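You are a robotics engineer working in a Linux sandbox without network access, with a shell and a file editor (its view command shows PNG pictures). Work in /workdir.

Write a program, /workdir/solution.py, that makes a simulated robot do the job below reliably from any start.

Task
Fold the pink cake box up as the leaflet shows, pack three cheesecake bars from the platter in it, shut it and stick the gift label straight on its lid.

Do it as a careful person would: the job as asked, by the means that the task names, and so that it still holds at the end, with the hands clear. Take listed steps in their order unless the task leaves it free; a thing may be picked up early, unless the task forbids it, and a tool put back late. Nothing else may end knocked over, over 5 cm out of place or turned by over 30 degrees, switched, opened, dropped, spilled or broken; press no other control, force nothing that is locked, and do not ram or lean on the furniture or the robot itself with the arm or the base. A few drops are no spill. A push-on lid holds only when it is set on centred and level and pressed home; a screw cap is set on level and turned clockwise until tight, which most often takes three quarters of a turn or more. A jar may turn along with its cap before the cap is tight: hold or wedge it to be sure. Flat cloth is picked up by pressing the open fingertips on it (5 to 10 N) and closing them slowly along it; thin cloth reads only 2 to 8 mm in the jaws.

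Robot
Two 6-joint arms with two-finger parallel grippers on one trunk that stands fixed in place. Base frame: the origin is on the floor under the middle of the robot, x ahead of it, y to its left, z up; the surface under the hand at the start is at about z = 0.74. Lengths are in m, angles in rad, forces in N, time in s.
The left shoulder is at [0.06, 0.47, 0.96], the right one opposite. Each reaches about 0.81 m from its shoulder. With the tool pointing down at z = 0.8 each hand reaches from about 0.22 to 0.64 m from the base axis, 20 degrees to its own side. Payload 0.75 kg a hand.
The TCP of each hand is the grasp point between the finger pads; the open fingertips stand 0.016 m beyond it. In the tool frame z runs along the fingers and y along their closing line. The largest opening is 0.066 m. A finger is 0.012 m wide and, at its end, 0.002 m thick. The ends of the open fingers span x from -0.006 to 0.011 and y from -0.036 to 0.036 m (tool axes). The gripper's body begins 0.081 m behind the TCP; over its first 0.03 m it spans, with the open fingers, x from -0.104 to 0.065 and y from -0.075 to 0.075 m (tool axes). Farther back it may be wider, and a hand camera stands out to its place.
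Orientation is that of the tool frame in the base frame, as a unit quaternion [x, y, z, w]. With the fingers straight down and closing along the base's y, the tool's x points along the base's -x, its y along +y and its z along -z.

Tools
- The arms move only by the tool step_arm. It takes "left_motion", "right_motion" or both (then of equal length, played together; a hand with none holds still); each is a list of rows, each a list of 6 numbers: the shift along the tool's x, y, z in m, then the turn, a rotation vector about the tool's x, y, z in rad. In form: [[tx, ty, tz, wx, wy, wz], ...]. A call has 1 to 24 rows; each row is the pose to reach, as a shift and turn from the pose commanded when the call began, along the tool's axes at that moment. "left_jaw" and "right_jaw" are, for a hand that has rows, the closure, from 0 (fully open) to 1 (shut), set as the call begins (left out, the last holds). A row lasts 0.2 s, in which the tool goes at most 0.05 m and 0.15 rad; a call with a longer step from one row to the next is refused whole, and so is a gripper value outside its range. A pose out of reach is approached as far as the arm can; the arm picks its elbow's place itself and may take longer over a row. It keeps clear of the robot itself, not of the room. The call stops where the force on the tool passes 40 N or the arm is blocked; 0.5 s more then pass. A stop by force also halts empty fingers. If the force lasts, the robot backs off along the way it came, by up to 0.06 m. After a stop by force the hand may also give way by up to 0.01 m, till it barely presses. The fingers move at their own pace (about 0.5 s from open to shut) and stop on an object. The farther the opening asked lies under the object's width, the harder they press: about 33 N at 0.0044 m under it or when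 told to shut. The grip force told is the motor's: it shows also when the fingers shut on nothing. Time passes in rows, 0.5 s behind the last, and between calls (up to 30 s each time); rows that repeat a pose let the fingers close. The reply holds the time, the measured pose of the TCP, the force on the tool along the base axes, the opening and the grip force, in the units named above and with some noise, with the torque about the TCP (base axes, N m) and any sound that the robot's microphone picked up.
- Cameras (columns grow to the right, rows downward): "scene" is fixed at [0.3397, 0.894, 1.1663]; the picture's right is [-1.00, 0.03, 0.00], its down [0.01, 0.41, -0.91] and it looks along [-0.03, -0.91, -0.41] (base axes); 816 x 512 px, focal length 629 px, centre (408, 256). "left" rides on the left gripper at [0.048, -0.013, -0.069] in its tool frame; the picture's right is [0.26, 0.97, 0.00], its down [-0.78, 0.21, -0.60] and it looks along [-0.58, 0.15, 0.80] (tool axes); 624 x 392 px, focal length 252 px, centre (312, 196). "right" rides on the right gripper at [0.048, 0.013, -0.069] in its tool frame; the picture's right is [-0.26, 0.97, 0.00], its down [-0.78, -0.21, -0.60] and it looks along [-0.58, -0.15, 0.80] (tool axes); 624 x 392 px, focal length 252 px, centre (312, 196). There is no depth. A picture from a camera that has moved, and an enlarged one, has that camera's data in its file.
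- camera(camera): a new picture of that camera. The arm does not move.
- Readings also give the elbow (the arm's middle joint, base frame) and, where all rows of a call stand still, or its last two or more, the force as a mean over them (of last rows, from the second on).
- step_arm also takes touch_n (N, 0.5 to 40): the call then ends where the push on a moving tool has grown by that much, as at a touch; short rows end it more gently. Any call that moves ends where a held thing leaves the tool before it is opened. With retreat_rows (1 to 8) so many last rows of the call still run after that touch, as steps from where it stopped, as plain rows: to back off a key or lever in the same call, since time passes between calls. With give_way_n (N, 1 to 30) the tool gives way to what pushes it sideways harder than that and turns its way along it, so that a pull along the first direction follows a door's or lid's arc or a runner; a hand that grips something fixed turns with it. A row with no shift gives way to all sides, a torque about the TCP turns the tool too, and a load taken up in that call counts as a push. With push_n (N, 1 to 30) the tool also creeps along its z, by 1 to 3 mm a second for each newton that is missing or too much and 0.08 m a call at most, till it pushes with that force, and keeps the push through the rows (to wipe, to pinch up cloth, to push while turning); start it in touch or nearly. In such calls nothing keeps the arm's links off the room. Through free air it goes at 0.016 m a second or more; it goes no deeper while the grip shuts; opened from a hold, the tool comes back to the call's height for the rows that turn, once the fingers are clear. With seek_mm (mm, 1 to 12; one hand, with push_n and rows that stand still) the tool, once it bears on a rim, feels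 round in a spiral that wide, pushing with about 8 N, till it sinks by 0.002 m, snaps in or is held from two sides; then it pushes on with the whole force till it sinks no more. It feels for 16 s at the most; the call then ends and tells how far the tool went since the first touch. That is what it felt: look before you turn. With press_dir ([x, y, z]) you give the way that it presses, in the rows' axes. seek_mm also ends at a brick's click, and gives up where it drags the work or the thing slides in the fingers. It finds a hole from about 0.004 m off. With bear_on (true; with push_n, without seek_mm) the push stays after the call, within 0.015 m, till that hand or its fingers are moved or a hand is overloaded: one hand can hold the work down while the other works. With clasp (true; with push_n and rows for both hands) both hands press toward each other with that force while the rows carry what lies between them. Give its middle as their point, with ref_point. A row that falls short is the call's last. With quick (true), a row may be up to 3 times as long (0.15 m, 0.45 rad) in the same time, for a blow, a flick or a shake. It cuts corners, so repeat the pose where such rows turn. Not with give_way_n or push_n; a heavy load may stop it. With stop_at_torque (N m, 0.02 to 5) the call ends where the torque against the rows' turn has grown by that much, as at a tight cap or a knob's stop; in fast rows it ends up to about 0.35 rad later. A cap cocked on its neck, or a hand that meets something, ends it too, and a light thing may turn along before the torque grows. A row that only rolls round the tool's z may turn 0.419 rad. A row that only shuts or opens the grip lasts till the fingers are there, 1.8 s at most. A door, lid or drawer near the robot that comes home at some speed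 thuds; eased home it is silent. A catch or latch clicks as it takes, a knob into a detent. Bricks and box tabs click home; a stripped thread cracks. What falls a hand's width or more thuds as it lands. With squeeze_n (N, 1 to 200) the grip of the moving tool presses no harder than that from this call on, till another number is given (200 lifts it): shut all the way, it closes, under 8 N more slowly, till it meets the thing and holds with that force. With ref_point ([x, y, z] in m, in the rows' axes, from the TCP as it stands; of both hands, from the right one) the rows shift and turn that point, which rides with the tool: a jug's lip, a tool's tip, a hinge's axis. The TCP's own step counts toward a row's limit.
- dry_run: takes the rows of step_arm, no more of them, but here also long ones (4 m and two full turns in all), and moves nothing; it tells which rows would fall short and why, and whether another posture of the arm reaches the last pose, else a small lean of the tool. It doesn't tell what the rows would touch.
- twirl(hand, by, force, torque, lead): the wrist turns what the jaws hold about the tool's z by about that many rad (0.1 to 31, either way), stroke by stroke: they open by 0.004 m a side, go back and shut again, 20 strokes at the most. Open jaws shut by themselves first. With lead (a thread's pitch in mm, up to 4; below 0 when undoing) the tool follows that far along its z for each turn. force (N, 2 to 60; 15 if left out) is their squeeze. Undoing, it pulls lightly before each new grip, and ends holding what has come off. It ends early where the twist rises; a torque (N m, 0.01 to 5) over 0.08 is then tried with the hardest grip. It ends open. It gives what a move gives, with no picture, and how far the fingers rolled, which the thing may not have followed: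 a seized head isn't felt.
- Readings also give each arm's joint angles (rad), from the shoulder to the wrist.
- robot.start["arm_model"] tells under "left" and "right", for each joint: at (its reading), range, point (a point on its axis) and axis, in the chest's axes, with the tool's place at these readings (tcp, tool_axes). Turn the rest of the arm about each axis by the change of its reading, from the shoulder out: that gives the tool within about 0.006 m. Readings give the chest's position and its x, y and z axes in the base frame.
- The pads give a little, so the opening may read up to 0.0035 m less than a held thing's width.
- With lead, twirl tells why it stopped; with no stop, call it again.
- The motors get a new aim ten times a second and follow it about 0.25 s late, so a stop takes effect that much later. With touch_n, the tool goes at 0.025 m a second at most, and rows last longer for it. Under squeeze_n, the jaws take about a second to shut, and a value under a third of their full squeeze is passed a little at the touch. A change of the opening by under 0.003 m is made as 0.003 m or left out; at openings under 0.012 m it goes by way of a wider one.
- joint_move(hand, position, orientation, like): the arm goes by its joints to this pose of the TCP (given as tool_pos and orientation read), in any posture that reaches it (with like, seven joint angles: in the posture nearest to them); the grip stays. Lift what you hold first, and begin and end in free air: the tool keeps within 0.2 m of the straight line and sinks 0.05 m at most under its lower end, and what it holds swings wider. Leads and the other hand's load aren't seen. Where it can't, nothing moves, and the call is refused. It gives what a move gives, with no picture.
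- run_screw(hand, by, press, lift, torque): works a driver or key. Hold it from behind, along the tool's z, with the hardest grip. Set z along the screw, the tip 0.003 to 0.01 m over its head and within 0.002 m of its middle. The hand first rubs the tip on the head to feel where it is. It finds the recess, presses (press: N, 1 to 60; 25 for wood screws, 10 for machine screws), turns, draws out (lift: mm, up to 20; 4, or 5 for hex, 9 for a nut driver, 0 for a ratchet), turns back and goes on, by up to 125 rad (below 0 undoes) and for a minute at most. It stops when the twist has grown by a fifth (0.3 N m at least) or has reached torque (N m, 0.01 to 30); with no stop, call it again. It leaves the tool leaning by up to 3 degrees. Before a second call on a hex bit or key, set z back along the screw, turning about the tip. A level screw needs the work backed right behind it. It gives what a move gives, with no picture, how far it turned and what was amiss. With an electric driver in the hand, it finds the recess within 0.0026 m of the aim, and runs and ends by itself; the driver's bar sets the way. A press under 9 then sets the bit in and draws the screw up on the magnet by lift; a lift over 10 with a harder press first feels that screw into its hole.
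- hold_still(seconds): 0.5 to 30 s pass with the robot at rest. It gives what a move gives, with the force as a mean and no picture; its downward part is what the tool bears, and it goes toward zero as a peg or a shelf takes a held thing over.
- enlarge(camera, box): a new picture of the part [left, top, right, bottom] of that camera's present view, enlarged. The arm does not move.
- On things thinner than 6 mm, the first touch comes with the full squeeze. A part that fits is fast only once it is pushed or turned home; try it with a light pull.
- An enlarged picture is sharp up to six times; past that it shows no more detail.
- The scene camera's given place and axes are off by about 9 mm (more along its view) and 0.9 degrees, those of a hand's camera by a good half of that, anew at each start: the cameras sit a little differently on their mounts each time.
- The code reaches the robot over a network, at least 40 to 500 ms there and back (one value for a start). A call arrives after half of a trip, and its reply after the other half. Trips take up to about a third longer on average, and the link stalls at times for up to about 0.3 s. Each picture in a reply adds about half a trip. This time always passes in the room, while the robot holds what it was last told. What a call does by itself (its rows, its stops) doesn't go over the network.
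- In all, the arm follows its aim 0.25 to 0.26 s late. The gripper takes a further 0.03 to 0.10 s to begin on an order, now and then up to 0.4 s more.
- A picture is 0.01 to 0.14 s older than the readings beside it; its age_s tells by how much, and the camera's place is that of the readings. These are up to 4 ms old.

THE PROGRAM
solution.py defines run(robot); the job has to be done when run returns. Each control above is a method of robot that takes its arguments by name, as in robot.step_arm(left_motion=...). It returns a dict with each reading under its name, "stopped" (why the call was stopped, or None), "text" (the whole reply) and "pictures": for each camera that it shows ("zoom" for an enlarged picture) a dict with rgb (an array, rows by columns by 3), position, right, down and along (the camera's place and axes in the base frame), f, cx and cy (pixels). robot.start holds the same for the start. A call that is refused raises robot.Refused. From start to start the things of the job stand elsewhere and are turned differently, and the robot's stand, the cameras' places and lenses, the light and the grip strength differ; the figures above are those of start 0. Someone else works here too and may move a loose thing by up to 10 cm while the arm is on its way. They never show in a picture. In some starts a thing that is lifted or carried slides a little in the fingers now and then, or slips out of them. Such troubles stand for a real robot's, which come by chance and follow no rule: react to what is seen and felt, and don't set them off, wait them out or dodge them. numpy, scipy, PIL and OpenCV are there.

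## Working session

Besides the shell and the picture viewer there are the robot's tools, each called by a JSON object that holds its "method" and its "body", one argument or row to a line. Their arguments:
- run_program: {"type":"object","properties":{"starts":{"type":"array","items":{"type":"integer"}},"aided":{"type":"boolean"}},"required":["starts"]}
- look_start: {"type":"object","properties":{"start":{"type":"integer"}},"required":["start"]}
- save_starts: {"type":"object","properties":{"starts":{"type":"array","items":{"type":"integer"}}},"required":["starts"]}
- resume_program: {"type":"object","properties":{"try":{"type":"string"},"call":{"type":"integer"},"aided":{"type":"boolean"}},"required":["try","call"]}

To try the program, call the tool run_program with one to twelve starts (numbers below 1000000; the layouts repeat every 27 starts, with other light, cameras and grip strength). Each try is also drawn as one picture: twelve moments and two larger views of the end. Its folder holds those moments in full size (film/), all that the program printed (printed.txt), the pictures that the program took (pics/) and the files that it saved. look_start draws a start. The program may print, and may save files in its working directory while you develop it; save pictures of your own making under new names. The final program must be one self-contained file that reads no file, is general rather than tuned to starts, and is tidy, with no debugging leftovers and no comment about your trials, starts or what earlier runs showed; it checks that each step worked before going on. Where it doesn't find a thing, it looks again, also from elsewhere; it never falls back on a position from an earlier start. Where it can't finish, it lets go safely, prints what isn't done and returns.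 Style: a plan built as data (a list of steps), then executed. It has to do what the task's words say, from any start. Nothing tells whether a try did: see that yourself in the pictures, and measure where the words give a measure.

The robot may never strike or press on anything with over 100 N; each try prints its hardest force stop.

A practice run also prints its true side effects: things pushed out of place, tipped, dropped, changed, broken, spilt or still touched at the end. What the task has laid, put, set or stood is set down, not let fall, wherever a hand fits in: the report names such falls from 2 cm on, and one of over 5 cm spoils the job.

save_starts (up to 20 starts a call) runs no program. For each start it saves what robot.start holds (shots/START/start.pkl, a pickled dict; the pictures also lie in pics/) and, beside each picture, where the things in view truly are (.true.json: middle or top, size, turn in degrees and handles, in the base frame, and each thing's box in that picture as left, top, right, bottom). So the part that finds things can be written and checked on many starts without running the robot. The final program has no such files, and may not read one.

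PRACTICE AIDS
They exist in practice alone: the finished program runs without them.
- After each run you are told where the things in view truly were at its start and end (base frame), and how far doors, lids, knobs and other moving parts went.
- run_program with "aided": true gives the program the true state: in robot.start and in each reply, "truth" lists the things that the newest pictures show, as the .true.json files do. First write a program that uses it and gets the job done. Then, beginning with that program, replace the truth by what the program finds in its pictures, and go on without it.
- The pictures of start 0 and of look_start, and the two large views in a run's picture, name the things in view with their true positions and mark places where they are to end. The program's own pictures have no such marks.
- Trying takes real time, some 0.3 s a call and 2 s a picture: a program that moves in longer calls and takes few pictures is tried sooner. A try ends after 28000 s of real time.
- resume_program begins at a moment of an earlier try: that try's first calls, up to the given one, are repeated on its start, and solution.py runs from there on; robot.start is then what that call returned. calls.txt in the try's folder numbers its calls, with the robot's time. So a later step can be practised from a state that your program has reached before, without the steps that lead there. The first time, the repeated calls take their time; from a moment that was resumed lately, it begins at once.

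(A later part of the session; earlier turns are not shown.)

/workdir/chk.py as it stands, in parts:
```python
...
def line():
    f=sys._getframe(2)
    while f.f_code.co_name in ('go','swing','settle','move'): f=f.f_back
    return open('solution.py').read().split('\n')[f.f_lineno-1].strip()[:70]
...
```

```bash
cd /workdir && cat src/dev.py chk.py dev/outl.py dev/ba.py dev/cal.py lay.py mont.py; python3 lay.py
```

```text
# ---------------- dev harness
import pickle, os, glob, re
np.set_printoptions(suppress=True, legacy='1.25', linewidth=200)
TR = {}; THINGS = {}; N = [0]
def soak(r):
    t = r.get('truth')
    if t is None: return
    t = t['things'] if isinstance(t, dict) else t
    THINGS['bars'] = [x for x in t if x['name'] == 'cheesecake bar'] or THINGS.get('bars')
    for x in t:
        THINGS[x['name']] = x
    TR.clear()
    for x in t:
        if 'now' in x: TR[x['name'][14:]] = x['now']
class Proxy:
    def __init__(s, r): s._r = r; s.start = r.start; s.Refused = r.Refused; soak(r.start)
    def __getattr__(s, k):
        f = getattr(s._r, k)
        def g(**kw):
            N[0] += 1; r = f(**kw); soak(r); s.__dict__['last'] = r
            if 'time_s' in r: s.__dict__['time'] = r['time_s']
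            m = [l for l in r.get('text', '').split('\n') if l.strip() and not re.match('(left_|right_|chest |time_s|truth|picture|Picture|scene|left:|right:|left joints allow|right joints allow)', l)]
            if m and k not in ('camera', 'enlarge', 'dry_run'): print('   TEXT', N[0], k, [l[:300] for l in m[:3]])
            return r
        return g
SHORT = lambda k: ''.join(w[0] for w in k.split()).upper()
def ang(*keys):
    if keys: return [TR.get(k) for k in keys]
    return ' '.join(f'{SHORT(k)}={v:.0f}' for k, v in sorted(TR.items()) if abs(v) > 1.5)
def true_box():
    x = THINGS['pink cake box']
    return pose([x['centre'][0], x['centre'][1], 0.74], turn(UP * np.radians(x['yaw'])))
def key(r): return '/workdir/ck/%.2f_%.4f_%.4f.pkl' % (r['time_s'], r['left_tool_pos'][0], r['right_tool_pos'][0])
def checkpoint(job, i, name):
    api = job.bot.api; job.bot.wait(0.5); job.bot.api = None
    def plain(o): return {k: v for k, v in o.__dict__.items()}
    pickle.dump((i, N[0], {k: v for k, v in job.__dict__.items() if k != 'bot'}, [{k: v for k, v in a.__dict__.items() if k != 'chain'} for a in job.bot.arms], START[0], THINGS), open(key(api.last), 'wb'))
    job.bot.api = api
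    b = THINGS.get('pink cake box')
    print(f'== call {N[0]} t={api.time:.0f} next {i}:{name} | {ang()} |', b and (b['centre'], b['yaw'], b['tilt']))
START = [None]
def run(robot):
    api = Proxy(robot); first = 0
    if robot.start['time_s'] > 0.2:
        c = sorted(glob.glob('/workdir/ck/*.pkl'), key=lambda f: sum(abs(float(a) - float(b)) * w for a, b, w in zip(os.path.basename(f)[:-4].split('_'), os.path.basename(key(robot.start))[:-4].split('_'), (1, 1000, 1000))))[0]
        first, N[0], jd, ad, st, th = pickle.load(open(c, 'rb')); print('resume', c, key(robot.start))
        api.start = START[0] = st; job = Job(api); job.__dict__.update(jd); THINGS.update(th); soak(robot.start)
        for a, d in zip(job.bot.arms, ad): 
            raw = pose(robot.start[a.name + '_tool_pos']); a.synced = True; a.__dict__.update(d); a.pushed = a.push
            if norm(raw[:3, 3] - a.raw[:3, 3]) > 0.001:
                print('DRIFTED', a.name, (raw[:3, 3] - a.raw[:3, 3]).round(4)); a.read(robot.start)
                if not a.push.any(): job.bot.sync(a); N[0] -= 0
    else:
        START[0] = {k: v for k, v in robot.start.items()}; job = Job(api)
    for i, (name, *args) in enumerate(PLAN):
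        if i < first: continue
        if i > first: checkpoint(job, i, name)
        getattr(job, name)(*args)
    checkpoint(job, len(PLAN), 'end')
"""dry check of the plan's reach with a perfect robot"""
import pickle,numpy as np,sys,solution as S
from scipy.spatial.transform import Rotation
st=pickle.load(open('shots/5/start.pkl','rb'))
class Fake:
    start=st
    def __init__(s): s.r=dict(st); s.r['text']=''; s.last=s.r
    def camera(s,**k): return {}
    def enlarge(s,**k): return {}
Fake.last={"left_ft_torque":[0,0,0],"right_ft_torque":[0,0,0]}
api=Fake(); api.last=Fake.last; job=S.Job(api); bot=job.bot
def line():
    f=sys._getframe(2)
    while f.f_code.co_name in ('go','swing','settle','move'): f=f.f_back
    return open('solution.py').read().split('\n')[f.f_lineno-1].strip()[:70]
HP=np.array([(x,y,z) for x in(-22,26) for y in(-75,75) for z in(-62,-85)]+[(62,y,z) for y in(-25,25) for z in(-65,-85)]+[(x,y,z) for x in(-104,-60) for y in(-21,21) for z in(-85,-120)])*.001
def move(paths,jaws=None,step=0.03,learn=False,**o):
    paths=S.subdivide({a:[a.goal,*p] for a,p in paths.items()},0.03,0.13)
    for a,p in paths.items():
        q=a.q_goal; lo=9; zz=9
        for T in p:
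            q,e=a.chain.ik(T,q); lo=min(lo,abs(q[4]))
            tip=S.apply(T,S.TIP); zz=min(zz,S.apply(T,HP)[:,2].min()-0.74)
            if e>0.002: print('   UNREACH',a.name,line(),tip.round(3),round(e,3),q.round(2)); q=a.chain.posture(p[-1])[0]; break
        if zz<0.025: print('   LOW',a.name,line(),round(zz,3))
        if lo<0.3: print('   SINGULAR',a.name,line(),lo)
        a.q=a.q_goal=q; a.raw=a.goal=a.command=p[-1]; a.force=-a.push
def sync(a,q=None):
    if q is not None: a.q=a.q_goal=q; a.raw=a.goal=a.command=a.chain.fk(q)
bot.move=move; bot.sync=sync; bot.wait=lambda s:None
box=[S.pose([0.286,0.003,0.74],S.turn(S.UP*np.radians(-90)))]; S.true_box=lambda:box[0]
S.THINGS["pink cake box"]=dict(centre=[0,0,0],yaw=0,tilt=0)
S.THINGS['bars']=[dict(centre=[0.493,0.299,0.758],yaw=25,tilt=0)]; Fake.last['left_finger_force']=0
S.THINGS['gift label']=dict(centre=[0.562,-0.331,0.815],yaw=-124,tilt=0,size=0,foot_top_z=0)
S.print=lambda *a,**k:None
for name,*args in S.PLAN:
    print(name,args,[a.q.round(1).tolist() for a in bot.arms] if len(sys.argv)>1 else '')
    if name=='setup': job.locate(); continue
    if name=='shift': box[0]=S.pose([args[0],args[1],0.74],S.turn(S.UP*np.radians(args[2])))
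    try: getattr(job,name)(*args)
    except S.Trouble as e: print('   TROUBLE',e); job.locate()
import sys; sys.path.insert(0,'dev')
from kin import *
import pickle,cv2
from scipy.optimize import least_squares
from scipy.ndimage import map_coordinates, distance_transform_edt as edt
s,log=pickle.load(open('runs/005_start5/log.pkl','rb'))
B=pose([0.2863,0.0033,0.743],rot('z',-89.8))
half=[(0,-119.5),(90,-119.5),(122,-116),(140,-105),(140,-62),(136,-58),(93,-57),(163,-56.5),(163,-53),(222.5,-53),(222.5,53),(163,53),(163,56.5),(93,57),(136,58),(140,62),(140,105),(122,116),(90,119.5),(82,120),(100,127),(115,142),(130,170),(130,203),(82,222),(82,229),(78,229),(78,270),(74,280),(64,284.7),(0,284.7)]
poly=np.array(half+[(-x,y) for x,y in half[::-1]])
S=2; M=np.zeros((1200,1200),np.uint8); cv2.fillPoly(M,[((poly+[300,200])*S*16).astype(np.int32)],1,shift=4)
SD=(edt(1-M)-edt(M))/S
def camT(c): return pose(c['position'],Rot.from_matrix(np.array([c['right'],c['down'],c['along']]).T).as_matrix())
def bnd(c):
    im=cv2.GaussianBlur(c['rgb'].astype(np.float32),(0,0),0.8); r,g,b=im.transpose(2,0,1)
    k=(r-g)/(r+g+10); m=(k>0.09)&(b>g-3)&(r>70)&(k<0.3)
    m=cv2.morphologyEx(m.astype(np.uint8),cv2.MORPH_OPEN,np.ones((3,3)))
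    n,l,st,_=cv2.connectedComponentsWithStats(m); m=np.isin(l,[i for i in range(1,n) if st[i,4]>1500]).astype(np.uint8)
    dark=cv2.morphologyEx((im.max(2)<75).astype(np.uint8),cv2.MORPH_OPEN,np.ones((5,5))); dark=cv2.dilate(dark,np.ones((9,9)))
    e=(m-cv2.erode(m,np.array([[0,1,0],[1,1,1],[0,1,0]],np.uint8))>0)&(dark==0); e[:3]=0;e[-3:]=0;e[:,:3]=0;e[:,-3:]=0
    v,u=np.nonzero(e); return u,v
def back(T,c,u,v):
    d=np.stack([(u+.5-c['cx'])/c['f'],(v+.5-c['cy'])/c['f'],0*u+1.],-1)@T[:3,:3].T
    t=-T[2,3]/d[:,2]; return (T[:3,3]+d*t[:,None])[:,:2]*1000
Ts=[]
for h,cm,r,c in log:
    T0=inv(B)@camT(c); u,v=bnd(c)
    def Tof(x): return T0@pose(x[:3]/1000,rv(np.radians(x[3:])))
    def res(x):
        p=back(Tof(x),c,u,v); return np.r_[map_coordinates(SD,((p+[300,200])*S).T[::-1],order=1,mode='nearest'),x[:3]/5,x[3:]/2]
    x=np.zeros(6)
    for sc in(20,8,3,1): x=least_squares(res,x,loss='cauchy',f_scale=sc,diff_step=None).x
    Ts.append(Tof(x)); print(h[0],x.round(1),len(u),np.median(np.abs(res(x))).round(2),end=' | ' if len(Ts)%2 else '\n')
pickle.dump(Ts,open('/tmp/Ts.pkl','wb'))
K=3
xs=np.arange(-240,240,1/K)/1000; ys=np.arange(295,-130,-1/K)/1000
X,Y=np.meshgrid(xs,ys); P=np.stack([X,Y,0*X],-1)
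acc=0;w=0
for T,(h,cm,r,c) in zip(Ts,log):
    d=(P-T[:3,3])@T[:3,:3]; u=(c['cx']+c['f']*d[...,0]/d[...,2]-.5).astype(np.float32); v=(c['cy']+c['f']*d[...,1]/d[...,2]-.5).astype(np.float32)
    dark=cv2.dilate(cv2.morphologyEx((c['rgb'].max(2)<75).astype(np.uint8),cv2.MORPH_OPEN,np.ones((7,7))),np.ones((9,9)))
    ww=cv2.remap((1-dark).astype(np.float32),u,v,cv2.INTER_LINEAR)*(d[...,2]>0)/np.linalg.norm(d,axis=-1)**6
    acc=acc+cv2.remap(c['rgb'],u,v,cv2.INTER_LINEAR)*ww[...,None]; w=w+ww
im=(acc/(w[...,None]+1e-9)).astype(np.uint8)
for t in range(-240,300,20):
    cv2.line(im,((t+240)*K,0),((t+240)*K,12),(0,0,255)); cv2.putText(im,str(t),((t+240)*K-12,24),0,0.35,(0,0,255))
    cv2.line(im,(0,(295-t)*K),(12,(295-t)*K),(0,0,255)); cv2.putText(im,str(t),(14,(295-t)*K+4),0,0.35,(0,0,255))
for x,y in half: cv2.circle(im,(int((x+240)*K),int((295-y)*K)),2,(0,255,0),-1)
cv2.imwrite('/tmp/m.png',im[...,::-1])
import sys; sys.path.insert(0,'dev')
from kin import *
import pickle,cv2
from scipy.optimize import least_squares
from scipy.ndimage import map_coordinates
from scipy.sparse import lil_matrix
s,log=pickle.load(open('runs/005_start5/log.pkl','rb'))
B=pose([0.2863,0.0033,0.743],rot('z',-89.8))
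def camT(c): return pose(c['position'],Rot.from_matrix(np.array([c['right'],c['down'],c['along']]).T).as_matrix())
Ts=pickle.load(open('/tmp/Ts.pkl','rb'))
X=np.array([np.r_[(inv(inv(B)@camT(l[3]))@T)[:3,3]*1000,np.degrees(unrv((inv(inv(B)@camT(l[3]))@T)[:3,:3]))] for l,T in zip(log,Ts)])
good=[i for i in range(44) if np.abs(X[i,:3]).max()<18]
# segments (inside on the left), kind
segs=[((140,-102),(140,-65)),((142,-58),(156,-58)),((158,-55),(223,-52)),((223,-52),(223,-42)),((223,-18),(223,18)),((223,42),(223,52)),((223,52),(158,55)),((156,58),(142,58)),((140,65),(140,102)),((140,102),(116,116)),((116,116),(92,118)),
((92,124),(104,131)),((104,131),(120,147)),((120,147),(134,169)),((134,169),(134,203)),((134,203),(84,223)),((77,231),(77,268)),((60,285),(0,285))]
creases=[((-75,119.5),(75,119.5)),((-70,229.1),(70,229.1)),((-80,56.5),(80,56.5)),((-80,-56.5),(80,-56.5)),((81.8,130),(81.8,215)),((90,65),(90,112)),((90,-65),(90,-90))]
segs=np.array(segs,float); creases=np.array(creases,float)
def samples(segs):
    out=[]
    for i,(a,b) in enumerate(segs):
        L=np.linalg.norm(b-a); 
        for t in np.arange(3,L-2,4)/L:
            for sg in(1,-1): out.append((i,t,sg))
    return np.array(out)
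S=samples(segs); C=samples(creases)
def pts(segs,S):
    i=S[:,0].astype(int); p=segs[i,0]+(segs[i,1]-segs[i,0])*S[:,1:2]; d=segs[i,1]-segs[i,0]; d/=np.linalg.norm(d,axis=1)[:,None]
    n=np.c_[d[:,1],-d[:,0]]; m=np.c_[S[:,2],np.ones(len(S))]
    return p*m,n*m
def proj(T,c,p,k):
    d=(np.c_[p/1000,np.zeros(len(p))]-T[:3,3])@T[:3,:3]; x=d[:,:2]/np.maximum(d[:,2:],.01); r2=(x**2).sum(1,keepdims=True)
    return np.array([c['cx'],c['cy']])-.5+c['f']*(1+k[0])*x*(1+k[1]*r2)
ims={}
for i in good:
    im=cv2.GaussianBlur(log[i][3]['rgb'].astype(np.float32),(0,0),0.6); r,g,b=im.transpose(2,0,1)
    dark=cv2.dilate(cv2.morphologyEx((im.max(2)<75).astype(np.uint8),cv2.MORPH_OPEN,np.ones((5,5))),np.ones((9,9)))
    ims[i]=(r-g,dark,cv2.GaussianBlur(r,(0,0),1.0))
K={'left':np.zeros(2),'right':np.zeros(2)}
def Tof(i,x): return inv(B)@camT(log[i][3])@pose(x[:3]/1000,rv(np.radians(x[3:])))
for it,W in enumerate((7,4,3,3)):
    obs=[]
    for i in good:
        c=log[i][3]; T=Tof(i,X[i]); k=K[log[i][0]]; o=[]
        for kind,(sg,SS) in enumerate(((segs,S),(creases,C))):
            p,n=pts(sg,SS); u=proj(T,c,p,k); tn=proj(T,c,p+np.c_[-n[:,1],n[:,0]],k)-u; nn=np.c_[tn[:,1],-tn[:,0]]; nn/=np.linalg.norm(nn,axis=1)[:,None]
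            nn*=np.sign(((proj(T,c,p+n,k)-u)*nn).sum(1))[:,None]
            ts=np.arange(-W-1,W+1.1,.25); q=u[:,None]+ts[None,:,None]*nn[:,None]
            v=map_coordinates(ims[i][0 if kind==0 else 2],[q[...,1],q[...,0]],order=1); dk=map_coordinates(ims[i][1],[q[...,1],q[...,0]],order=0,cval=1).max(1)
            if kind==0:
                g=v[:,:-8]-v[:,8:]; j=g.argmax(1); ok=(g.max(1)>15)
                w=np.maximum(g-g.max(1,keepdims=True)*.6,0); t=(w*ts[4:-4]).sum(1)/(w.sum(1)+1e-9)
            else:
                g=v.max(1,keepdims=True)-v; j=g.argmax(1); ok=(g.max(1)>5)&(j>3)&(j<len(ts)-4)
                w=np.maximum(g-g.max(1,keepdims=True)*.6,0); t=(w*ts).sum(1)/(w.sum(1)+1e-9)
            ok&=(dk==0)
            o.append((ok,u+t[:,None]*nn,nn))
        obs.append(o)
    n=len(good)
    def res(z,split=False):
        sg=segs+z[6*n+4:].reshape(segs.shape); out=[]
        for a,i in enumerate(good):
            k=z[6*n:6*n+2] if log[i][0]=='left' else z[6*n+2:6*n+4]; T=Tof(i,z[6*a:6*a+6]); r=[]
            for (ok,u,nn),(g,SS) in zip(obs[a],((sg,S),(creases,C))):
                r.append(((proj(T,log[i][3],pts(g,SS[ok])[0],k)-u[ok])*nn[ok]).sum(1))
            out.append(np.concatenate(r))
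        out.append(z[6*n+4:]*0.2)
        return out if split else np.concatenate(out)
    z=np.r_[X[good].ravel(),K['left'],K['right'],np.zeros(segs.size)]
    for gn in range(4):
        rs=res(z,True); r=np.concatenate(rs); off=np.cumsum([0]+[len(a) for a in rs]); J=np.zeros((len(r),len(z)))
        for j in range(6):
            d=z.copy(); d[j:6*n:6]+=1e-4; dr=(res(d)-r)/1e-4
            for a in range(n): J[off[a]:off[a+1],6*a+j]=dr[off[a]:off[a+1]]
        for j in range(6*n,len(z)):
            d=z.copy(); d[j]+=1e-5; J[:,j]=(res(d)-r)/1e-5
        w=1/(1+(r/0.6)**2); z-=np.linalg.solve(J.T@(J*w[:,None])+1e-6*np.eye(len(z)),J.T@(w*r))
    X[good]=z[:6*n].reshape(-1,6); K={'left':z[6*n:6*n+2],'right':z[6*n+2:6*n+4]}; segs=segs+z[6*n+4:].reshape(segs.shape)
    print(it,np.median(np.abs(r)),K)
print(segs.reshape(-1,4).round(1).tolist())
pickle.dump((good,[B@Tof(i,X[i]) for i in good],K),open('/tmp/ba.pkl','wb'))
for i in good: print(log[i][0][0],X[i].round(1),end=' | ')
import sys; sys.path.insert(0,'dev')
from kin import *
import pickle
from scipy.optimize import least_squares
np.set_printoptions(precision=2,suppress=True,linewidth=200)
s,log=pickle.load(open('runs/005_start5/log.pkl','rb'))
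good,Ts,K=pickle.load(open('/tmp/ba.pkl','rb'))
def camT(c): return pose(c['position'],Rot.from_matrix(np.array([c['right'],c['down'],c['along']]).T).as_matrix())
def toolT(r,h): return pose(r[h+'_tool_pos'],Rot.from_quat(r[h+'_orientation']).as_matrix())
I=[0,1,3,4,5,6]
for h in('right','left'):
    ch=Chain(s['arm_model'][h],np.array(s['chest position']))
    D=[(i,T) for i,T in zip(good,Ts) if log[i][0]==h]
    print(h,'fk vs reading',np.array([(ch.fk(np.array(log[i][2][h+'_joint angles'])[I])[:3,3]-toolT(log[i][2],h)[:3,3])*1000 for i,T in D]).std(0))
    M=[inv(toolT(log[i][2],h))@camT(log[i][3]) for i,T in D]; print('mount',M[0][:3].round(4),np.std([m[:3,3] for m in M],0)*1000)
    M=M[0]
    print('cmd err',np.array([(toolT(log[i][2],h)[:3,3]-log[i][1][:3,3])*1000 for i,T in D]).T.round(0))
    def res(z):
        out=[]
        for i,T in D:
            q=np.array(log[i][2][h+'_joint angles'])[I]
            P=ch.fk(q+np.radians(z[:6]))@inv(ch.fk(q))@camT(log[i][3])@pose(z[6:9]/1000,rv(np.radians(z[9:12])))
            out.append(np.r_[(T[:3,3]-P[:3,3])*1000,np.degrees(unrv(T[:3,:3]@P[:3,:3].T))*3])
        return np.r_[np.ravel(out),z[:6]/2,z[6:9]/3,z[9:]/.5]
    z=least_squares(res,np.zeros(12)).x; print(z); print('res std',res(z)[:-12].reshape(-1,6).std(0))
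    Mt=M@pose(z[6:9]/1000,rv(np.radians(z[9:12])))
    for i,T in D:
        q=np.array(log[i][2][h+'_joint angles'])[I]; qp=np.array(log[i-1][2][h+'_joint angles'])[I]
        qt,e=ch.ik(T@inv(Mt)@inv(toolT(log[i][2],h))@ch.fk(q),q)
        print(i,np.degrees(qt-q),q,np.sign(q-qp).astype(int))
import json,glob,sys,pickle
for s in sorted(int(p.split('/')[1]) for p in glob.glob('shots/*')):
    T={}
    bars=[]
    for c in ['scene','left','right']:
        for t in json.load(open(f'shots/{s}/pics/000_{c}.true.json'))['things']:
            if t['name']=='cheesecake bar':
                if t['centre'] not in [b['centre'] for b in bars]: bars.append(t)
            else: T[t['name']]=t
    st=pickle.load(open(f'shots/{s}/start.pkl','rb'))
    def f(n):
        t=T.get(n)
        return '-' if t is None else f"{t['centre']} {t['yaw']:.0f}"
    print(s,'box',f('pink cake box'),T['pink cake box']['size'],'lab',f('gift label'),'plat',f('platter'),len(bars),bars[0]['size'],[round(b['yaw']) for b in bars], 'cam',st['pictures']['scene']['position'])
import sys,glob
from PIL import Image,ImageDraw
# usage: mont.py cols width files...
cols=int(sys.argv[1]); w=int(sys.argv[2]); fs=sys.argv[3:]
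ims=[Image.open(f).convert('RGB') for f in fs]
h=max(int(im.height*w/im.width) for im in ims)
rows=(len(ims)+cols-1)//cols
W=Image.new('RGB',(w*cols,h*rows))
for i,(f,im) in enumerate(zip(fs,ims)):
    im=im.resize((w,int(im.height*w/im.width)),Image.LANCZOS); ImageDraw.Draw(im).text((3,3),f.split('/')[-1],fill=(255,255,0))
    W.paste(im,(w*(i%cols),h*(i//cols)))
W.save('/tmp/m.png')
0 box [0.252, -0.017, 0.741] -99 [0.186, 0.113, 0.003] lab [0.427, -0.271, 0.815] -99 plat [0.346, 0.375, 0.743] 55 3 [0.086, 0.04, 0.025] [53, 57, 58] cam [0.3397 0.894  1.1663]
1 box [0.31, 0.004, 0.741] -55 [0.186, 0.113, 0.003] lab [0.458, -0.262, 0.815] -83 plat - 3 [0.086, 0.04, 0.025] [85, 89, 90] cam [ 0.2198 -0.8383  1.0539]
2 box [0.498, 0.003, 0.741] 109 [0.186, 0.113, 0.003] lab [0.426, -0.362, 0.815] -67 plat [0.336, 0.481, 0.743] -48 3 [0.086, 0.04, 0.025] [-50, -45, -46] cam [ 0.0236 -0.9653  1.255 ]
3 box [0.36, -0.051, 0.741] -117 [0.186, 0.113, 0.003] lab [0.426, -0.352, 0.815] -114 plat - 3 [0.086, 0.04, 0.025] [162, 163, 158] cam [ 0.3602 -0.8333  1.2424]
4 box [0.392, 0.091, 0.741] 64 [0.186, 0.113, 0.003] lab [0.482, -0.27, 0.815] -87 plat - 3 [0.086, 0.04, 0.025] [158, 153, 157] cam [0.2332 1.0245 1.1138]
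5 box [0.286, 0.003, 0.741] -90 [0.186, 0.113, 0.003] lab [0.562, -0.331, 0.815] -124 plat [0.465, 0.371, 0.743] 22 3 [0.086, 0.04, 0.025] [20, 25, 24] cam [ 0.2682 -0.8257  1.163 ]
6 box [0.353, 0.017, 0.741] -44 [0.186, 0.113, 0.003] lab [0.418, -0.374, 0.815] -85 plat - 3 [0.086, 0.04, 0.025] [-65, -69, -64] cam [0.0851 0.8775 1.2299]
7 box [0.34, 0.064, 0.741] -84 [0.186, 0.113, 0.003] lab [0.612, -0.272, 0.815] -119 plat [0.552, 0.357, 0.743] 112 3 [0.086, 0.04, 0.025] [114, 115, 110] cam [ 0.1483 -0.7972  1.1386]
8 box [0.379, -0.01, 0.741] -59 [0.186, 0.113, 0.003] lab [0.535, -0.344, 0.815] -87 plat - 3 [0.086, 0.04, 0.025] [118, 117, 113] cam [0.298  0.9221 1.2295]
9 box [0.336, 0.188, 0.741] -120 [0.186, 0.113, 0.003] lab [0.431, -0.289, 0.815] -83 plat - 3 [0.086, 0.04, 0.025] [154, 153, 149] cam [0.0836 1.0441 1.0977]
10 box [0.451, -0.049, 0.741] 138 [0.186, 0.113, 0.003] lab [0.288, -0.389, 0.815] -75 plat - 3 [0.086, 0.04, 0.025] [138, 137, 133] cam [ 0.2527 -0.8989  1.2329]
11 box [0.348, -0.013, 0.741] -92 [0.186, 0.113, 0.003] lab [0.408, -0.407, 0.815] -116 plat - 3 [0.086, 0.04, 0.025] [18, 19, 14] cam [0.1202 0.937  1.132 ]
12 box [0.359, 0.029, 0.741] -119 [0.186, 0.113, 0.003] lab [0.554, -0.309, 0.815] -93 plat [0.341, 0.388, 0.743] 10 3 [0.086, 0.04, 0.025] [13, 8, 12] cam [0.2194 0.9654 1.1558]
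13 box [0.28, 0.074, 0.741] -80 [0.186, 0.113, 0.003] lab [0.454, -0.274, 0.815] -124 plat [0.412, 0.368, 0.743] -50 3 [0.086, 0.04, 0.025] [-47, -52, -48] cam [ 0.2916 -0.7796  1.2125]
```

View /workdir/start0/pics/000_scene.png

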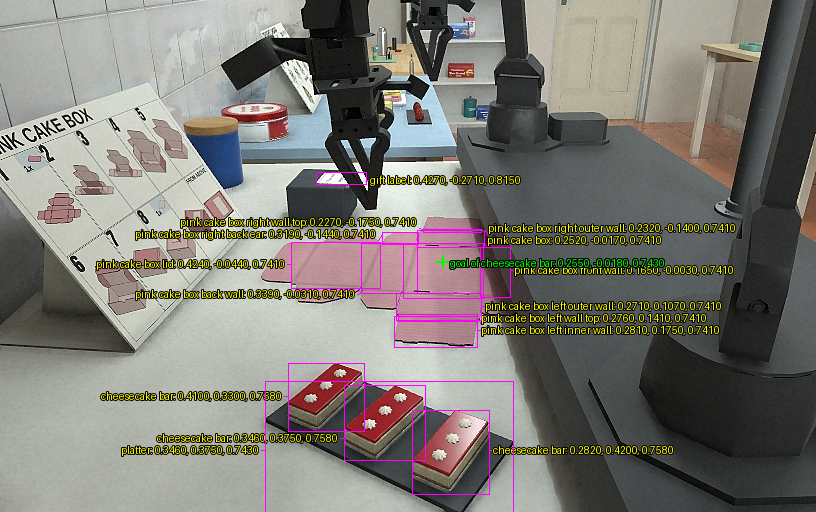

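```bash
cd /workdir && ls runs | tail -80 | tr '\n' ' '; ls runs/073_start5 runs/073_start5/pics | head -60; ls shots shots/0 shots/0/pics; ls ck | wc -l; du -sh runs ck
```

```text
002_start0 003_start5 004_start5 005_start5 006_start5 007_start5 008_start5 009_start5 010_start5 011_start5 012_start5 013_start5 014_start5 015_start5 016_start5 017_start5 018_start5 019_start5 020_start5 021_start5 022_start5 023_start5 024_start5 025_start5 026_start5 027_start5 028_start5 029_start5 030_start5 031_start5 032_start5 033_start5 034_start5 035_start5 036_start5 037_start5 038_start5 039_start5 040_start5 041_start5 042_start5 043_start5 044_start5 045_start5 046_start5 047_start5 048_start5 049_start5 050_start5 051_start5 052_start5 053_start5 054_start5 055_start5 056_start5 057_start5 058_start5 059_start5 060_start5 061_start5 062_start5 063_start5 064_start5 065_start5 066_start5 067_start5 068_start5 069_start5 070_start5 071_start5 072_start5 073_start5 runs/073_start5:
calls.txt
film
film.png
pics
printed.txt
solution.py

runs/073_start5/pics:
926_zoom.json
926_zoom.png
928_zoom.json
928_zoom.png
930_zoom.json
930_zoom.png
939_zoom.json
939_zoom.png
941_zoom.json
941_zoom.png
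943_zoom.json
943_zoom.png
945_zoom.json
945_zoom.png
965_zoom.json
965_zoom.png
970_zoom.json
970_zoom.png
shots:
0
1
10
11
12
13
2
3
4
5
6
7
8
9

shots/0:
pics
start.pkl

shots/0/pics:
000_left.json
000_left.png
000_left.true.json
000_right.json
000_right.png
000_right.true.json
000_scene.json
000_scene.png
000_scene.true.json
120
644M	runs
314M	ck
```

```bash
cd /workdir && ls runs/003_start5/pics runs/004_start5/pics runs/002_start0/pics pics | head -60
```

```text
pics:

runs/002_start0/pics:
000_left.json
000_left.png
000_right.json
000_right.png
000_scene.json
000_scene.png
001_zoom.json
001_zoom.png
002_zoom.json
002_zoom.png
003_zoom.json
003_zoom.png
004_zoom.json
004_zoom.png
005_zoom.json
005_zoom.png

runs/003_start5/pics:
000_left.json
000_left.png
000_right.json
000_right.png
000_scene.json
000_scene.png
003_right.json
003_right.png

runs/004_start5/pics:
000_left.json
000_left.png
000_right.json
000_right.png
000_scene.json
000_scene.png
003_zoom.json
003_zoom.png
004_right.json
004_right.png
007_zoom.json
007_zoom.png
008_right.json
008_right.png
010_zoom.json
010_zoom.png
011_right.json
011_right.png
015_right.json
015_right.png
017_right.json
017_right.png
019_right.json
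019_right.png
```

```bash
cd /workdir && python3 mont.py 2 780 runs/004_start5/pics/003_zoom.png runs/004_start5/pics/007_zoom.png runs/004_start5/pics/010_zoom.png runs/002_start0/pics/001_zoom.png
```

```text
(no output)
```

View /tmp/m.png

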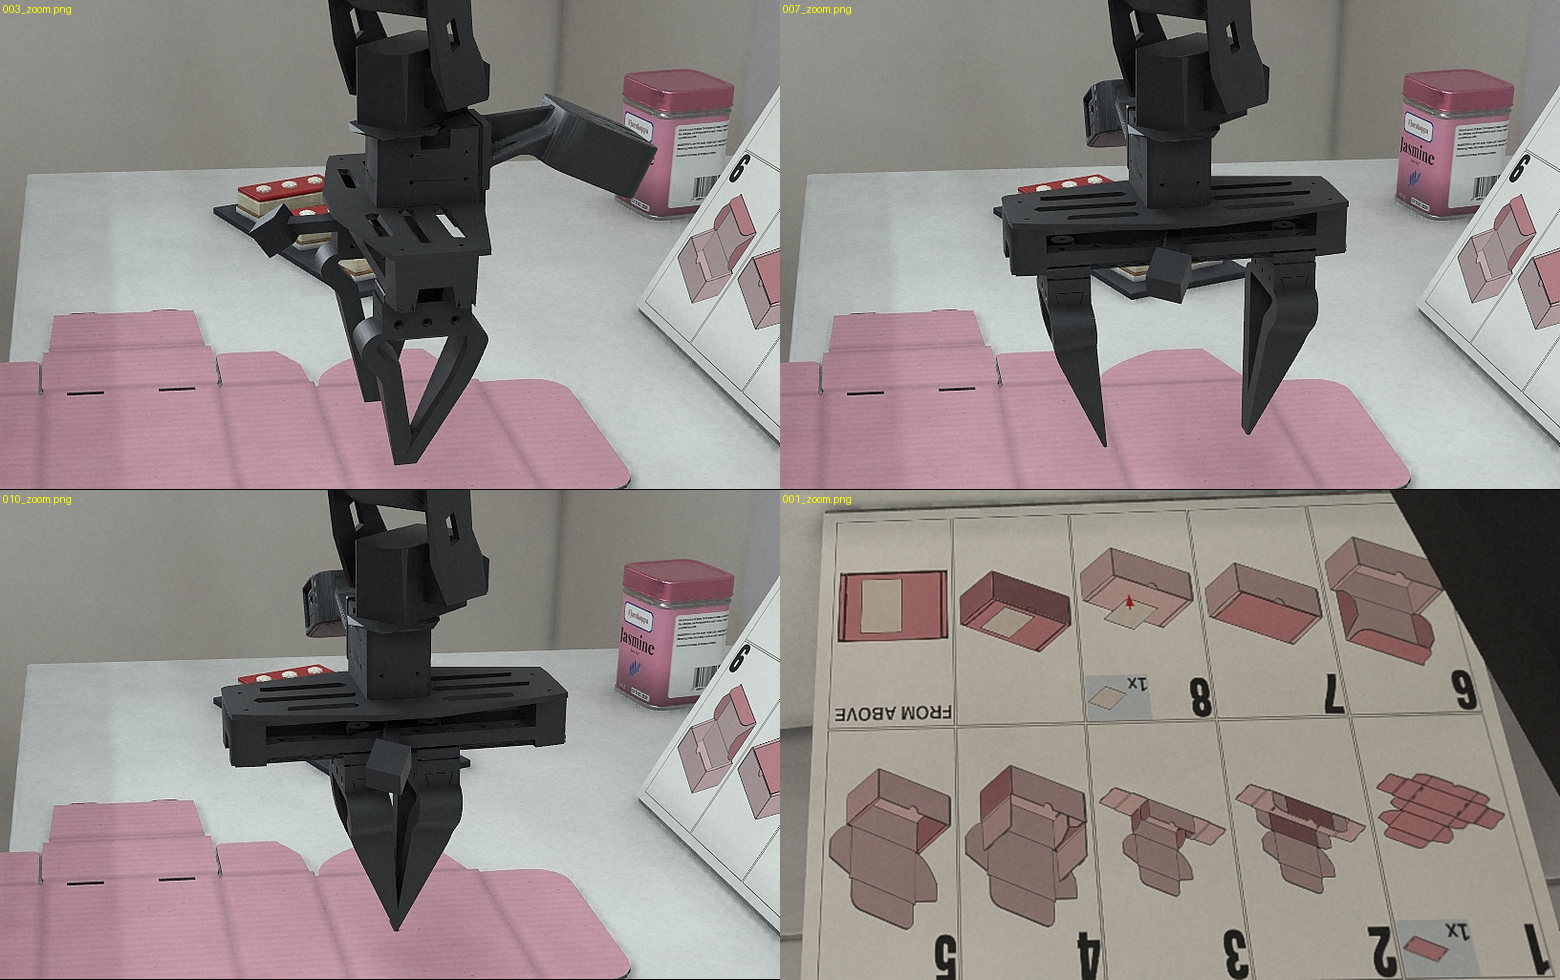

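```bash
cd /workdir && python3 mont.py 4 480 $(for i in 0 1 2 3 4 5 6 7 8 9 10 11 12 13; do echo shots/$i/pics/000_scene.png; done); for r in 060 061 062 063 064 065 066 067 068; do stat -c '%y %n' runs/${r}_start5/solution.py runs/${r}_start5/printed.txt | cut -c12-19,36-; grep -c . runs/${r}_start5/calls.txt; done | paste - - -
```

```text
12:39:22 runs/060_start5/solution.py	12:47:05 runs/060_start5/printed.txt	385
12:48:15 runs/061_start5/solution.py	12:50:35 runs/061_start5/printed.txt	387
12:53:07 runs/062_start5/solution.py	13:00:16 runs/062_start5/printed.txt	527
13:03:17 runs/063_start5/solution.py	13:09:27 runs/063_start5/printed.txt	540
13:14:17 runs/064_start5/solution.py	13:20:44 runs/064_start5/printed.txt	623
13:23:51 runs/065_start5/solution.py	13:26:21 runs/065_start5/printed.txt	628
13:28:01 runs/066_start5/solution.py	13:33:02 runs/066_start5/printed.txt	744
13:34:48 runs/067_start5/solution.py	13:40:11 runs/067_start5/printed.txt	754
13:42:45 runs/068_start5/solution.py	13:47:25 runs/068_start5/printed.txt	796
```

View /tmp/m.png

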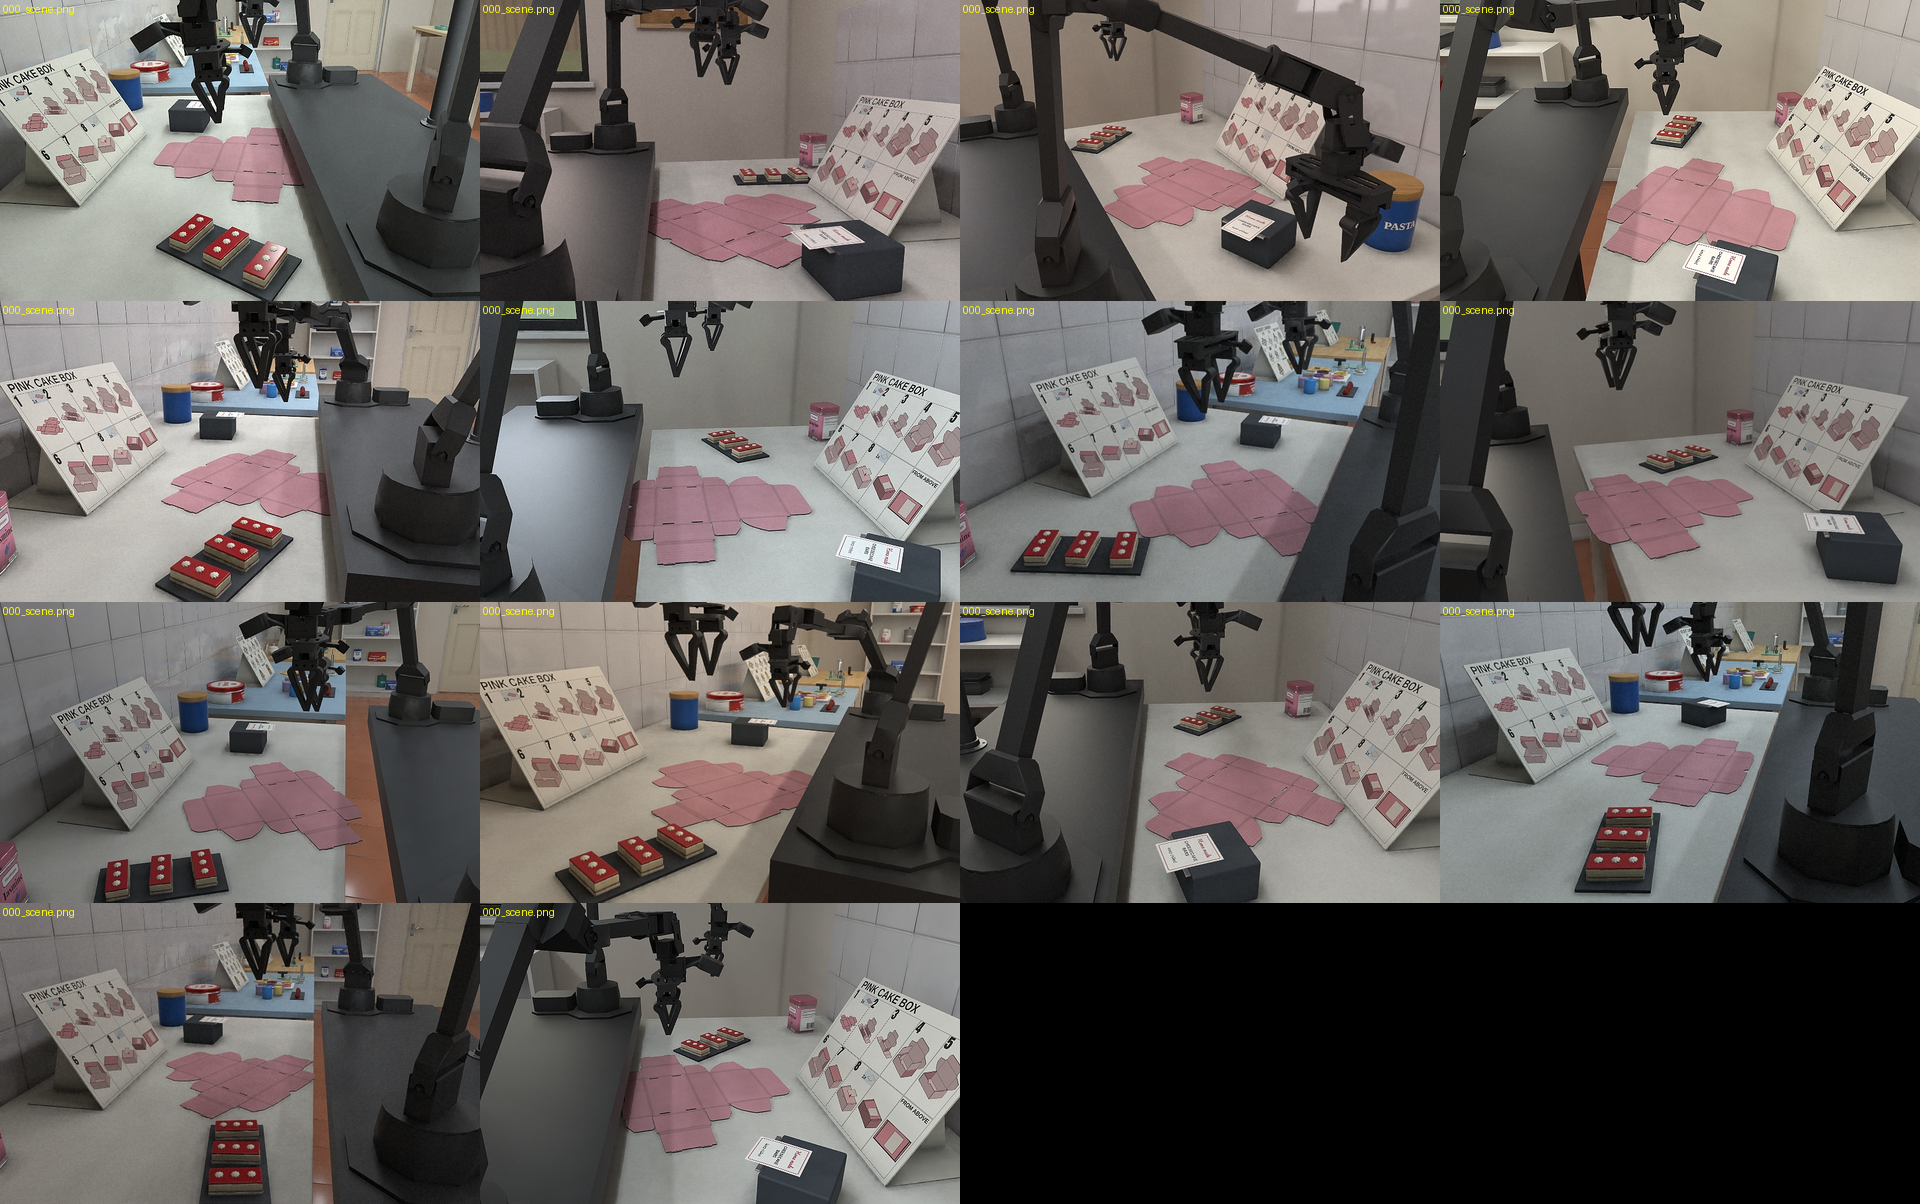

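```bash
cd /workdir && python3 - <<'E'
import json
names=set()
for s in range(14):
    for c in ['scene','left','right']:
        d=json.load(open(f'shots/{s}/pics/000_{c}.true.json'))
        for t in d['things']: names.add(t['name'])
print(names); print(d.keys()); print(d['things'][0])
E
tail -3 runs/073_start5/calls.txt | cut -c1-200; grep '^==' runs/0{28,37,50,52,63,64,67,69}_start5/printed.txt | cut -c1-70 | awk '{print $3,$4,$6}' | tr '\n' ';'
```

```text
{'pink cake box lid', 'stoneware jar', 'label feeder', 'pink cake box left front ear', 'lid', 'pink cake box left outer wall', 'pink cake box right wall top', 'pink cake box inside', 'pink cake box right front ear', 'pink cake box tuck flap', 'pink cake box left inner wall', 'pink cake box front wall', 'pink cake box right lid wing', 'pink cake box', 'pink cake box right inner wall', 'cheesecake bar', 'pink cake box back wall', 'pink cake box left wall top', 'pink cake box right outer wall', 'pink cake box left back ear', 'gift label', 'platter', 'pink cake box right back ear', 'pink cake box left lid wing'}
dict_keys(['time_s', 'things'])
{'name': 'pink cake box', 'centre': [0.28, 0.074, 0.741], 'size': [0.186, 0.113, 0.003], 'yaw': -80.0, 'tilt': 0, 'foot_top_z': [0.74, 0.743], 'box': [259, 0, 489, 140]}
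890 1321.4 s hold_still
891 1321.5 s enlarge
892 1322.8 s hold_still
87 t=137 6:rock_;103 t=166 7:rock_;119 t=194 8:end;135 t=224 9:park;137 t=226 10:seesaw;150 t=249 11:back_wall;157 t=267 12:fold_back_ear;181 t=307 13:fold_back_ear;177 t=292 12:fold_back_ear;203 t=330 13:fold_back_ear;246 t=403 14:front_push;264 t=453 15:fold_front_ear;280 t=485 16:fold_front_ear;306 t=538 17:lift_side;332 t=589 18:crease_top;347 t=608 19:end;404 t=664 21:press_top;427 t=687 22:lift_side;450 t=727 23:crease_top;464 t=746 24:roll;500 t=779 25:seat;517 t=795 26:press_top;540 t=818 27:end;550 t=844 28:pack;570 t=873 29:pack;590 t=903 30:spread;601 t=915 31:pack;623 t=948 32:end;670 t=1019 34:squeeze_wing;693 t=1042 35:turn_wing;732 t=1100 36:squeeze_wing;754 t=1121 37:end;812 t=1199 38:end;
```

```bash
cd /workdir && cat > dev/top.py <<'E'
import pickle,numpy as np,cv2,sys
# rectified top views from the scene camera
out=[]
for s in range(14):
    st=pickle.load(open(f'shots/{s}/start.pkl','rb')); c=st['pictures']['scene']
    K=0.4
    ys=np.arange(700,-700,-1/K)/1000; xs=np.arange(950,50,-1/K)/1000
    Y,X=np.meshgrid(ys,xs); P=np.stack([X,Y,0*X+.74],-1)
    R=np.array([c['right'],c['down'],c['along']]).T
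    d=(P-c['position'])@R; u=(c['cx']+c['f']*d[...,0]/d[...,2]-.5).astype(np.float32); v=(c['cy']+c['f']*d[...,1]/d[...,2]-.5).astype(np.float32)
    im=cv2.remap(c['rgb'],u,v,cv2.INTER_LINEAR)
    for x in range(100,1000,100): cv2.line(im,(0,int((950-x)*K)),(im.shape[1],int((950-x)*K)),(0,255,0) if x in (200,600) else (90,120,90),1)
    for y in range(-600,700,200): cv2.line(im,(int((700-y)*K),0),(int((700-y)*K),im.shape[0]),(90,120,90),1)
    cv2.putText(im,str(s),(5,20),0,0.7,(255,255,0),2)
    out.append(im[:,60:-60])
out+= [out[0]*0]*2
cv2.imwrite('/tmp/m.png',np.vstack([np.hstack(out[i:i+4]) for i in range(0,16,4)])[...,::-1])
E
python3 dev/top.py
```

```text
(no output)
```

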